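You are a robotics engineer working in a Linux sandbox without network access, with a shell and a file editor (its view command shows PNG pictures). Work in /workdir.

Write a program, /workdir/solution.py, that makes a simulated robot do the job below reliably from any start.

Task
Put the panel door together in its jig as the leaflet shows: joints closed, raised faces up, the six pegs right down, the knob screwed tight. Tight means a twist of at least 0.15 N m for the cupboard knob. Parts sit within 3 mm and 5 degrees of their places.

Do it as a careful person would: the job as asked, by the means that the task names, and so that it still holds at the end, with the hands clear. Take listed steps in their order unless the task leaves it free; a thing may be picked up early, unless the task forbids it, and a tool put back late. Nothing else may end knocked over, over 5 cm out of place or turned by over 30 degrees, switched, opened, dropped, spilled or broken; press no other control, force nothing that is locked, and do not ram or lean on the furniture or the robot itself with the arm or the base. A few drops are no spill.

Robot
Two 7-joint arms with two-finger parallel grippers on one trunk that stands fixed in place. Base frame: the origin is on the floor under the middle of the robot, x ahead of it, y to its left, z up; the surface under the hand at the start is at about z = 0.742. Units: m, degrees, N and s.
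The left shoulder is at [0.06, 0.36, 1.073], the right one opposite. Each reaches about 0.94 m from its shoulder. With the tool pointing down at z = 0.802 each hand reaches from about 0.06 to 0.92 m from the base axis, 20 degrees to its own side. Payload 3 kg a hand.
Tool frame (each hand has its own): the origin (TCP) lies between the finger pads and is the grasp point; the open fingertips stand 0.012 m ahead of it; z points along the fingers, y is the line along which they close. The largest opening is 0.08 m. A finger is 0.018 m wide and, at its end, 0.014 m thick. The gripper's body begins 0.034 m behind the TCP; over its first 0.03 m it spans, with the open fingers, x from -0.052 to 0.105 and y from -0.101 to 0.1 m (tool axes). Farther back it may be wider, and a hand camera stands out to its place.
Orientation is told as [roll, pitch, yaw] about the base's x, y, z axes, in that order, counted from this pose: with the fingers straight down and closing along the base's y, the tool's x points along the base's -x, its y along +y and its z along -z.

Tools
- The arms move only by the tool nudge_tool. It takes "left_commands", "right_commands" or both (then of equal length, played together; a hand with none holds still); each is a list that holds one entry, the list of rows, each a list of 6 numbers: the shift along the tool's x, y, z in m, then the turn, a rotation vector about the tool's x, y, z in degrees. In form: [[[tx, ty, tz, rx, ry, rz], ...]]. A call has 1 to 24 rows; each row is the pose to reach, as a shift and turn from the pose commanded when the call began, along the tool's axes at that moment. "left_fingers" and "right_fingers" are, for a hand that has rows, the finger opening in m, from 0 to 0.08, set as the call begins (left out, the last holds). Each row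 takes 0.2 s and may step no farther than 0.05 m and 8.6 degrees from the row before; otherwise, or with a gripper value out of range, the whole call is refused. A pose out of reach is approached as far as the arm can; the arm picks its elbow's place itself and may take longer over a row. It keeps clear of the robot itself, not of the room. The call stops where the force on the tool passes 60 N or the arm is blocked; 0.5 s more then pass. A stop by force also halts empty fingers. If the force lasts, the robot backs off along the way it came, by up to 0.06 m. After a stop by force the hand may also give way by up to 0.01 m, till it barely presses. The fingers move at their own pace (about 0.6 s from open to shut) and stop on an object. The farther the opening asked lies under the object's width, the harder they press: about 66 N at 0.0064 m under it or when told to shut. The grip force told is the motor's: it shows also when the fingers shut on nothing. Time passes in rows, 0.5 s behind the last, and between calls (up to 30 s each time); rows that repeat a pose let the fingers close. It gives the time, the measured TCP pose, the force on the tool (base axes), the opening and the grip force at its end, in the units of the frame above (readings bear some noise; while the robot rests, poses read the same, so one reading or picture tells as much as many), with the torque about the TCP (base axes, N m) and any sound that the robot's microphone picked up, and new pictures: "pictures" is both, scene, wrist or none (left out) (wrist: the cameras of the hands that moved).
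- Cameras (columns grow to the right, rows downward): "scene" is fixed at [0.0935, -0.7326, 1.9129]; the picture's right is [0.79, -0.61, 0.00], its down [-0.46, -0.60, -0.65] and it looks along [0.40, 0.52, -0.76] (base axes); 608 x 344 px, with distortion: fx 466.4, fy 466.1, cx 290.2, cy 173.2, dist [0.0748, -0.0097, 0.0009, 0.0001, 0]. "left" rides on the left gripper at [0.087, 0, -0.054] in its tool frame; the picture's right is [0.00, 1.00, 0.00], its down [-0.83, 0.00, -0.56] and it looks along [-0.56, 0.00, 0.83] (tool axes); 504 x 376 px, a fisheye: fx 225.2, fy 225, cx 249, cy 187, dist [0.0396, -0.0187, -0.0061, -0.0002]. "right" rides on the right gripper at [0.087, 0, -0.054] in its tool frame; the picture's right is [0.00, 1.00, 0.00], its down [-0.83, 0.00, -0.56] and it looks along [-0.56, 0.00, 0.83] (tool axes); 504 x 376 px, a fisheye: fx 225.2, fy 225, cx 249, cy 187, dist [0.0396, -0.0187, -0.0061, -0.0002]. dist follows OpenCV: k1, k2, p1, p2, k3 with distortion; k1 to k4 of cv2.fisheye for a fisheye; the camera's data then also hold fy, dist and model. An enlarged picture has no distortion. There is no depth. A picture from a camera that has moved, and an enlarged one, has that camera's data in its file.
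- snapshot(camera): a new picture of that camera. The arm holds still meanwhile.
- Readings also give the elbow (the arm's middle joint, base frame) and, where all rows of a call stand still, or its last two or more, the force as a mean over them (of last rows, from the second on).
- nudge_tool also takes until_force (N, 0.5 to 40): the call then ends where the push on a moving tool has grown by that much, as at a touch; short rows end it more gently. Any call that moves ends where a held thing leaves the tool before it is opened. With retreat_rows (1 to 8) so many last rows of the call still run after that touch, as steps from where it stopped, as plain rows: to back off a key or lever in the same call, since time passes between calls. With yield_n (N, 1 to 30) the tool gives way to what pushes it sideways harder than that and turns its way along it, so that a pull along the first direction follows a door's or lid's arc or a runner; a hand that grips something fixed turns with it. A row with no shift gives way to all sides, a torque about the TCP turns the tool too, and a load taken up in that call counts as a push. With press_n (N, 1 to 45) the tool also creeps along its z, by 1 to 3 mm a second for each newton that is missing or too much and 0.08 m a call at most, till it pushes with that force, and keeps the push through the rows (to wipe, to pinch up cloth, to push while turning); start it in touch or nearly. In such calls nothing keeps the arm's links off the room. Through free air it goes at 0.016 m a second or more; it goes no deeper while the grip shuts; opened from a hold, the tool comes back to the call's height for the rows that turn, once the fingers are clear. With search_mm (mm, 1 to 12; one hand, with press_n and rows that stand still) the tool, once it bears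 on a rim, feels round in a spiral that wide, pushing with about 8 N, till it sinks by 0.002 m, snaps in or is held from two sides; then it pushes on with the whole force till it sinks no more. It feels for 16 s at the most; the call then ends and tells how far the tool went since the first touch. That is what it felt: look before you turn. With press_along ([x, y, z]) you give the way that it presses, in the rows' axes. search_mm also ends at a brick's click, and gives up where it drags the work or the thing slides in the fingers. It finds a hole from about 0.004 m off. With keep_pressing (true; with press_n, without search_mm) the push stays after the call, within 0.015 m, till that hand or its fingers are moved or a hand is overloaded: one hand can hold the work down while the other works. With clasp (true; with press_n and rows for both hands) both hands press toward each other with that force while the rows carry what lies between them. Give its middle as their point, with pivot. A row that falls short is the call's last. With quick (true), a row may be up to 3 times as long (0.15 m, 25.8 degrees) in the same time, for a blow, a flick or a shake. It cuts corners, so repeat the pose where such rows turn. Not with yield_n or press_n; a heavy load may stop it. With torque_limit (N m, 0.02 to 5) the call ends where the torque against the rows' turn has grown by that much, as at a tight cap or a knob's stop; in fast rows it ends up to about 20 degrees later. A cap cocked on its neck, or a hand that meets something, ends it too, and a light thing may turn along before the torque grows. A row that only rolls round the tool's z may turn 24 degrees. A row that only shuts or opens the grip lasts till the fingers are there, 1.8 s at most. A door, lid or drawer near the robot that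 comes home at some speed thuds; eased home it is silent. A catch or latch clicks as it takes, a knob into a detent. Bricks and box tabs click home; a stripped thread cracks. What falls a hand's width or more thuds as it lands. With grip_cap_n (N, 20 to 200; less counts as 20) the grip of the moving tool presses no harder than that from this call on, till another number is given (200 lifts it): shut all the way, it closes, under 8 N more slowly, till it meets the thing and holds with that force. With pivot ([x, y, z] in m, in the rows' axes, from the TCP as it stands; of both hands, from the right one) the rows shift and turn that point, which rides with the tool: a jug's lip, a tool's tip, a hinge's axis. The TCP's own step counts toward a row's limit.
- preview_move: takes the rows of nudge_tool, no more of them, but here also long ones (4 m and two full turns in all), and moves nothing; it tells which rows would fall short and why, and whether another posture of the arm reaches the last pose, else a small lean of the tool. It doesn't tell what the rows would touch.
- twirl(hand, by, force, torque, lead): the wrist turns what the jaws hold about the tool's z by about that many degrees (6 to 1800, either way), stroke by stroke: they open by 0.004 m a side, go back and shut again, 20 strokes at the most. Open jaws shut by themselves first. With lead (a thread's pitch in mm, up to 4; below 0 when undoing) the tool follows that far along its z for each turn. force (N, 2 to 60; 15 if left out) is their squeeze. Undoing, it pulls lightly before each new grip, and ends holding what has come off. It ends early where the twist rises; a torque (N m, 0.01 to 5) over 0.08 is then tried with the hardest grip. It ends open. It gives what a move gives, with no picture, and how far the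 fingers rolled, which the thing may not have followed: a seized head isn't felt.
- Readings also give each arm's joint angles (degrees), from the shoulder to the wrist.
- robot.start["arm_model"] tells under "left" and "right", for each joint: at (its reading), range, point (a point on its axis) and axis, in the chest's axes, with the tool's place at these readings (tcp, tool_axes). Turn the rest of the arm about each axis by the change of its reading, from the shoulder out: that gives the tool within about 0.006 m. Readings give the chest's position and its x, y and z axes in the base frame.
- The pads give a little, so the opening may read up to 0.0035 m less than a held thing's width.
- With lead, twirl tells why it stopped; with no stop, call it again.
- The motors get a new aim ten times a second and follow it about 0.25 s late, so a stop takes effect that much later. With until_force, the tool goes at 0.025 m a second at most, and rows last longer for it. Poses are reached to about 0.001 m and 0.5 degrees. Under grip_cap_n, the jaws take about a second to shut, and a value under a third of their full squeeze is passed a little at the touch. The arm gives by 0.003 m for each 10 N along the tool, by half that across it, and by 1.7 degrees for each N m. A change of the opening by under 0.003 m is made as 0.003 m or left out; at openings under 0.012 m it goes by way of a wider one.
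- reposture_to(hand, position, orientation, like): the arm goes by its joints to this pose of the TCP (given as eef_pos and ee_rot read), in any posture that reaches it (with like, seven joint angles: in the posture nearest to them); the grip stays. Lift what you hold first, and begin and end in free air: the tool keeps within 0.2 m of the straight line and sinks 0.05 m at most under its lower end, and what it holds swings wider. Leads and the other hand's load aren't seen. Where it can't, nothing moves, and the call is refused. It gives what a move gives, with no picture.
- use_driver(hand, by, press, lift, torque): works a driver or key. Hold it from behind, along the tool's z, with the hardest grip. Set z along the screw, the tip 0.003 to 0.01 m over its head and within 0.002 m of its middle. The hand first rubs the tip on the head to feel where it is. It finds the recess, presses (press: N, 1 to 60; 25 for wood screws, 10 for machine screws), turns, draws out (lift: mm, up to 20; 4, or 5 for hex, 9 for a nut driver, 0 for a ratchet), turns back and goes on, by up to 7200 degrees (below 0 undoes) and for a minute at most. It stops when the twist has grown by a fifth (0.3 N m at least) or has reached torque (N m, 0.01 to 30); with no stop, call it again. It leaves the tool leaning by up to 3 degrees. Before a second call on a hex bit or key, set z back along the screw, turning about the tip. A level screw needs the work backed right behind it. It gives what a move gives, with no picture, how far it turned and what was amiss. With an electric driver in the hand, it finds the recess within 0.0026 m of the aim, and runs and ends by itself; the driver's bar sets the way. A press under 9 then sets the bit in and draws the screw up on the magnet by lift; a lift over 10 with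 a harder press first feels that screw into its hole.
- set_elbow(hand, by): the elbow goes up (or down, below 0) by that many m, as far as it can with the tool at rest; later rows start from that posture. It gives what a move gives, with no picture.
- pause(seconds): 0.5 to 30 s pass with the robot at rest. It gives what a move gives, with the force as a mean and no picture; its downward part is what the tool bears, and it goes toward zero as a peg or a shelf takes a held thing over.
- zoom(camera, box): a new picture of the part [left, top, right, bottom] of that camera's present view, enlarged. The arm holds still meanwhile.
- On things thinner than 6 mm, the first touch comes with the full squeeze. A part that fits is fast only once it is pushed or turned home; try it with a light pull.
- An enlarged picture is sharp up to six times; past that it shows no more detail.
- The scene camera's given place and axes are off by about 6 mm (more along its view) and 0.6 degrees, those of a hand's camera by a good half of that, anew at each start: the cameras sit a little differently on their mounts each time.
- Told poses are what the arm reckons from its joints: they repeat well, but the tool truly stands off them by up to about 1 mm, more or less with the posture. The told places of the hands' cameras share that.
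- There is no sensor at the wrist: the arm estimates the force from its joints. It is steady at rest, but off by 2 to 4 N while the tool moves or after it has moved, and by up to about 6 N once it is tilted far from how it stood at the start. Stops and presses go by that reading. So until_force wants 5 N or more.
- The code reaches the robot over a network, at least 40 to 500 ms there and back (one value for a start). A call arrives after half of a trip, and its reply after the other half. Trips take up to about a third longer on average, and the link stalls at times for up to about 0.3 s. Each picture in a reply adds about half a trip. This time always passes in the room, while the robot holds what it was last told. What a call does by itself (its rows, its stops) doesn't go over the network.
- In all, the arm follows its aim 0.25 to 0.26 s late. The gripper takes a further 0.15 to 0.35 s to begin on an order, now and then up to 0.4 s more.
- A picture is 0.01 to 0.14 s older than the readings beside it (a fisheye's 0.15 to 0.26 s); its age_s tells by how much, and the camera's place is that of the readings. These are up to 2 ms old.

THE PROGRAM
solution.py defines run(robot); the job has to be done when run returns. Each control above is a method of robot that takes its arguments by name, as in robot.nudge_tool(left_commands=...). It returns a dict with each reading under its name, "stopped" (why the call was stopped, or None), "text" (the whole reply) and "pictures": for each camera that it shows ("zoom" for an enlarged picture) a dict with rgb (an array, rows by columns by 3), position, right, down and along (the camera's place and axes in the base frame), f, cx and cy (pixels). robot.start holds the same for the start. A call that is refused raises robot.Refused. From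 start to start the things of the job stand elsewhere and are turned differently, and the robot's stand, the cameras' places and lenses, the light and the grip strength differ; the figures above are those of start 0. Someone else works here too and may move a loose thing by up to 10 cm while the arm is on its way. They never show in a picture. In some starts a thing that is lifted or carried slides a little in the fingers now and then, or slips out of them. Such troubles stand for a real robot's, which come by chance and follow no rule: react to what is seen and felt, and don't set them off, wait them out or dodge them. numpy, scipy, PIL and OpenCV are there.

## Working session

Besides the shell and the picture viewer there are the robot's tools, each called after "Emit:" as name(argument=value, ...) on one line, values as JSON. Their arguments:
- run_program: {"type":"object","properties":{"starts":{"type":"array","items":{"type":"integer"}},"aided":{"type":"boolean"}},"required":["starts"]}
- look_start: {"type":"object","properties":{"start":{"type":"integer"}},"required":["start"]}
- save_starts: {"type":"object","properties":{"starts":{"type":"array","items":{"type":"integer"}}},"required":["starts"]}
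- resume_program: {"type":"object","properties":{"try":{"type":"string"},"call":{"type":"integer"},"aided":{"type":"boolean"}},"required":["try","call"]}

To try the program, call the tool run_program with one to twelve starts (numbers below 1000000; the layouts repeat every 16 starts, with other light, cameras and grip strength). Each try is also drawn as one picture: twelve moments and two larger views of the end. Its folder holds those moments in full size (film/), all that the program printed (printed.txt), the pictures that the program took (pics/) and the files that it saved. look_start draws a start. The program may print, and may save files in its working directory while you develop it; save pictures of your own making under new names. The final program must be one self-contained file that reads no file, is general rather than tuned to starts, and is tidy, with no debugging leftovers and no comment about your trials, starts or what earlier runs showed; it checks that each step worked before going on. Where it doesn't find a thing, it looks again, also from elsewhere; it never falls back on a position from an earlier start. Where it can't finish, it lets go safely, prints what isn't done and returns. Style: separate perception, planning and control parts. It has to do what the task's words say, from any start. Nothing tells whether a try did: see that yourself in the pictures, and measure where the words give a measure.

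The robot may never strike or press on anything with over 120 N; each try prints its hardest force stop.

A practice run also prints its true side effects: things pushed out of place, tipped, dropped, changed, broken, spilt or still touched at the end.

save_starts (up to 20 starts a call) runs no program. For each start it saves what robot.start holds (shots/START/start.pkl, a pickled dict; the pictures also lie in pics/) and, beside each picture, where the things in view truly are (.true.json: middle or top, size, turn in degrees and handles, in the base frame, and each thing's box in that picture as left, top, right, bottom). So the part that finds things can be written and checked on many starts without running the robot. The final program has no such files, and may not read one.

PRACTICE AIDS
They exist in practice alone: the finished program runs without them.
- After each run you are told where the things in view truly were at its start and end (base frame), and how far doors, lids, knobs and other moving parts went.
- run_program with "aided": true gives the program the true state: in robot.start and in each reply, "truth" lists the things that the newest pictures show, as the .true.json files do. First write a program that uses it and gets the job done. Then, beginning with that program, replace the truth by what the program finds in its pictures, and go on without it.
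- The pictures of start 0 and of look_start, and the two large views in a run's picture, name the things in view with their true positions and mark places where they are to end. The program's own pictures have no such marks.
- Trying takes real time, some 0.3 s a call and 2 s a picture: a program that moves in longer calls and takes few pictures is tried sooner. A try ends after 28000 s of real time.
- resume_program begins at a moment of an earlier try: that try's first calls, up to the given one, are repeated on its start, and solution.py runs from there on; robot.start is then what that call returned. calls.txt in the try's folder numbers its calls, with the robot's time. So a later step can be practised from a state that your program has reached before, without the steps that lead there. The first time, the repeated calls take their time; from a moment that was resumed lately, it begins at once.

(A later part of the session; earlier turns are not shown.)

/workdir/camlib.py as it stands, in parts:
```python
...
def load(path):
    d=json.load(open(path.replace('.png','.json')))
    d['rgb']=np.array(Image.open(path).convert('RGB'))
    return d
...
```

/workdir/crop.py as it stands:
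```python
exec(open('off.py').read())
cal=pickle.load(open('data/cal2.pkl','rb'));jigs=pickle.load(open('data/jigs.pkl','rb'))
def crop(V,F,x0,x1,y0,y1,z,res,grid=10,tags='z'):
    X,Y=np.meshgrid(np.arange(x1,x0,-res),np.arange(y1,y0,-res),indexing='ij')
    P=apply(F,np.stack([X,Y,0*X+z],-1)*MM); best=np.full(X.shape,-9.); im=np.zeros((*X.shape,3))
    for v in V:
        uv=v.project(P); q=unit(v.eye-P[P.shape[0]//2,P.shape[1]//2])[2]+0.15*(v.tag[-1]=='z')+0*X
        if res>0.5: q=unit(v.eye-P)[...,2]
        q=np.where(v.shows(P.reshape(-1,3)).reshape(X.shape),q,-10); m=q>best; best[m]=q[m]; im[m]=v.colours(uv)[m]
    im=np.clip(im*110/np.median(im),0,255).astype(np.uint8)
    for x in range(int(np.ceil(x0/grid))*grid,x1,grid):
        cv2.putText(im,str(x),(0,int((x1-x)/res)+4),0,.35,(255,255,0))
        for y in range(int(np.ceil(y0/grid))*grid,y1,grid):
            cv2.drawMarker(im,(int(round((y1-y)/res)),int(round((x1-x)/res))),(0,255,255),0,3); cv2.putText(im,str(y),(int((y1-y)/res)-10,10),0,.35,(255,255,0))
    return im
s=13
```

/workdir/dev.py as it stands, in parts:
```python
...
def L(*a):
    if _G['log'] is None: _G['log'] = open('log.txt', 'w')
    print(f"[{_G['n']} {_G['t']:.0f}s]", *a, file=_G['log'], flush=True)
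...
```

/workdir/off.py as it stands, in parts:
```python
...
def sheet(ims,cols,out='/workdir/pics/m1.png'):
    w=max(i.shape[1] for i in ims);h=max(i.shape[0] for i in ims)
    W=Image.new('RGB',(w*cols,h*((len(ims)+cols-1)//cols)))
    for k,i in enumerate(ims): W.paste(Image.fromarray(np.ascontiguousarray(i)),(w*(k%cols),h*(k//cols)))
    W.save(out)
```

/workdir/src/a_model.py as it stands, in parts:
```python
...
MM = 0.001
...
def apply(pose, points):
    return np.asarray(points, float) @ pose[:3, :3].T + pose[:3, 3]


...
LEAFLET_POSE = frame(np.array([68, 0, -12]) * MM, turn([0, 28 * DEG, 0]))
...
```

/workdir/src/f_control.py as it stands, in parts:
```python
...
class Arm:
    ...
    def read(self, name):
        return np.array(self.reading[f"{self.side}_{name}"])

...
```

View /workdir/pics/m1.png

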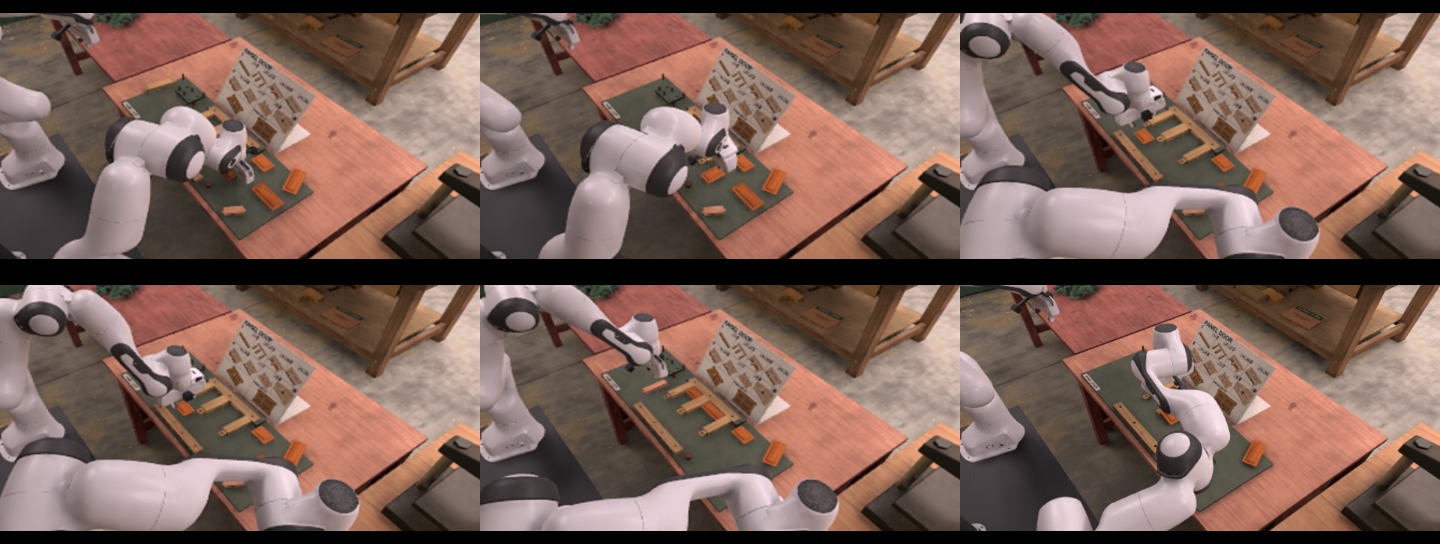

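```bash
cd /workdir && cat off.py t18.py par.sh; ls data; python - <<'E'
import json,glob
for s in (0,3,15):
    for f in glob.glob(f'shots/{s}/pics/*scene*.true.json'):
        t=json.load(open(f))
        T=t if isinstance(t,list) else t.get('things',t)
        print(s,[x['name'] for x in T])
        for x in T:
            if any(k in x['name'] for k in ('leaf','hinge','jig','card','stand')): print(x)
E
```

```text
import glob,pickle,time,sys
from PIL import Image
for f in sorted(glob.glob('/workdir/src/*.py')): exec(compile(open(f).read(),f,'exec'))
np.set_printoptions(precision=2,suppress=True,linewidth=170)
NAMES={'knob stile':(KNOB_STILE,90),'end rail':(END_RAIL,90),'lock rail':(LOCK_RAIL,90),'short raised panel':(SHORT_PANEL,90),'long raised panel':(LONG_PANEL,90),'short muntin':(SHORT_MUNTIN,90),'long muntin':(LONG_MUNTIN,90),'drawbore peg':(PEG,0)}
STARTS=[0,2,3,4,6,8,9,10,12,13,14,15]
def dataset(s):
    d=pickle.load(open(f'/workdir/data/{s}.pkl','rb')); cams={'left':Camera(),'right':Camera()}; V=[]
    for p in d['pics']:
        v=View(p,cams[p['hand']],frame(p['tcp'],Rotation.from_euler('xyz',p['rot'],degrees=True).as_matrix()@POINTING_DOWN),0.08); v.tag=p['tag']; v.side=p['hand']; V.append(v)
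    T=[]
    for t in d['truth']:
        sh,dy=NAMES[t['name']]; th=Thing(sh,frame([*t['centre'][:2],t['foot_top_z'][0]],yawed(t['yaw']+dy))); th.true=t; T.append(th)
    return d,cams,V,T
def draw(view,things,scene=None,sc=1):
    im=cv2.resize(view.rgb.clip(0,255).astype(np.uint8),None,fx=sc,fy=sc,interpolation=cv2.INTER_CUBIC)
    for t in things:
        s=EdgeScan(view,t,things if scene is None else scene,2*MM)
        for (u,v),o in zip((view.project(s.points)+.5)*sc-.5,s.outline): cv2.circle(im,(int(round(u)),int(round(v))),1,(0,255,255) if o else (255,0,255),-1)
    return im[::-1,::-1]
def sheet(ims,cols,out='/workdir/pics/m1.png'):
    w=max(i.shape[1] for i in ims);h=max(i.shape[0] for i in ims)
    W=Image.new('RGB',(w*cols,h*((len(ims)+cols-1)//cols)))
    for k,i in enumerate(ims): W.paste(Image.fromarray(np.ascontiguousarray(i)),(w*(k%cols),h*(k//cols)))
    W.save(out)
exec(open('crop.py').read())
st=pickle.load(open('shots/0/start.pkl','rb')); RS=[Reach(h,st) for h in('left','right')]
print(vars(RS[0]))
for s in (list(map(int,sys.argv[1:])) or STARTS):
    d,cams,V,T=dataset(s)
    vs=[v for v in V if v.tag.startswith('survey')]
    j=find_jig(vs[8:10],0.754); print(s,'rough jig',j and (j.pose-jigs[s])[:3,3]/MM)
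    for h in cams: cams[h].correction=cal[s,h]
    b=Bench(j or Jig(jigs[s])); sc=b.refit_jig(vs); b.find_missing(vs); print('  ',round(sc,2),(b.jig.pose-jigs[s])[:3,3]/MM,[x.name for x in b.missing()],[(round(groove_evidence(t,vs,b.scene()),1),[round(wrapped(heading(t.pose[:3,0])-heading(u.pose[:3,0]))) for u in T if u.shape is END_RAIL and np.linalg.norm(u.middle-t.middle)<.02]) for t in b.loose if t.shape is END_RAIL])
    pickle.dump((b.jig.pose,[(t.shape.name,t.pose) for t in b.loose]),open(f'data/bench{s}.pkl','wb'))
#!/bin/bash
export OMP_NUM_THREADS=1 OPENBLAS_NUM_THREADS=1
python $1 0 2 3 4 6 8 > o1.txt 2>&1 & python $1 9 10 12 13 14 15 > o2.txt 2>&1; wait; cat o1.txt o2.txt
0.pkl
10.pkl
12.pkl
13.pkl
14.pkl
15.pkl
2.pkl
3.pkl
4.pkl
6.pkl
8.pkl
9.pkl
bench0.pkl
bench10.pkl
bench12.pkl
bench13.pkl
bench14.pkl
bench15.pkl
bench2.pkl
bench3.pkl
bench4.pkl
bench6.pkl
bench8.pkl
bench9.pkl
cal.pkl
cal2.pkl
flat0.pkl
flat10.pkl
flat12.pkl
flat13.pkl
flat14.pkl
flat15.pkl
flat2.pkl
flat3.pkl
flat4.pkl
flat6.pkl
flat8.pkl
flat9.pkl
jigs.pkl
res.pkl
0 ['knob stile', 'end rail', 'lock rail', 'end rail', 'short raised panel', 'short raised panel', 'short muntin', 'long raised panel', 'long raised panel', 'long muntin', 'drawbore peg', 'drawbore peg', 'drawbore peg', 'drawbore peg', 'drawbore peg', 'drawbore peg']
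3 ['knob stile', 'end rail', 'lock rail', 'end rail', 'short raised panel', 'short raised panel', 'short muntin', 'long raised panel', 'long raised panel', 'long muntin', 'drawbore peg', 'drawbore peg', 'drawbore peg', 'drawbore peg', 'drawbore peg', 'drawbore peg']
15 ['knob stile', 'end rail', 'lock rail', 'end rail', 'short raised panel', 'short raised panel', 'short muntin', 'long raised panel', 'long raised panel', 'long muntin', 'drawbore peg', 'drawbore peg', 'drawbore peg', 'drawbore peg', 'drawbore peg', 'drawbore peg']
```

```bash
cd /workdir && cat > t19.py <<'E'
exec(open('off.py').read())
ims=[]
for s in (0,3,6,9,13,15):
    st=pickle.load(open(f'shots/{s}/start.pkl','rb')); p=st['pictures']['scene']; J=pickle.load(open(f'data/bench{s}.pkl','rb'))[0]
    ys,zs=np.meshgrid(np.arange(330,-330,-1.5),np.arange(360,-40,-1.5))
    P=apply(J@LEAFLET_POSE,np.stack([0*ys,ys,zs],-1)*MM)
    R=np.array([p['right'],p['down'],p['along']]); L=(P-p['position'])@R.T
    px=cv2.projectPoints(L.reshape(-1,3),np.zeros(3),np.zeros(3),np.array([[p['f'],0,p['cx']],[0,p['fy'],p['cy']],[0,0,1]]),np.array(p['dist'],float))[0].reshape(*ys.shape,2).astype(np.float32)
    im=cv2.remap(np.asarray(p['rgb']),px,None,cv2.INTER_LINEAR)
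    for y in (-280,-220,0,220,280): im[:,int((330-y)/1.5)]=(0,255,255)
    ims.append(im)
sheet(ims,3)
E
python t19.py
```

```text
(no output)
```

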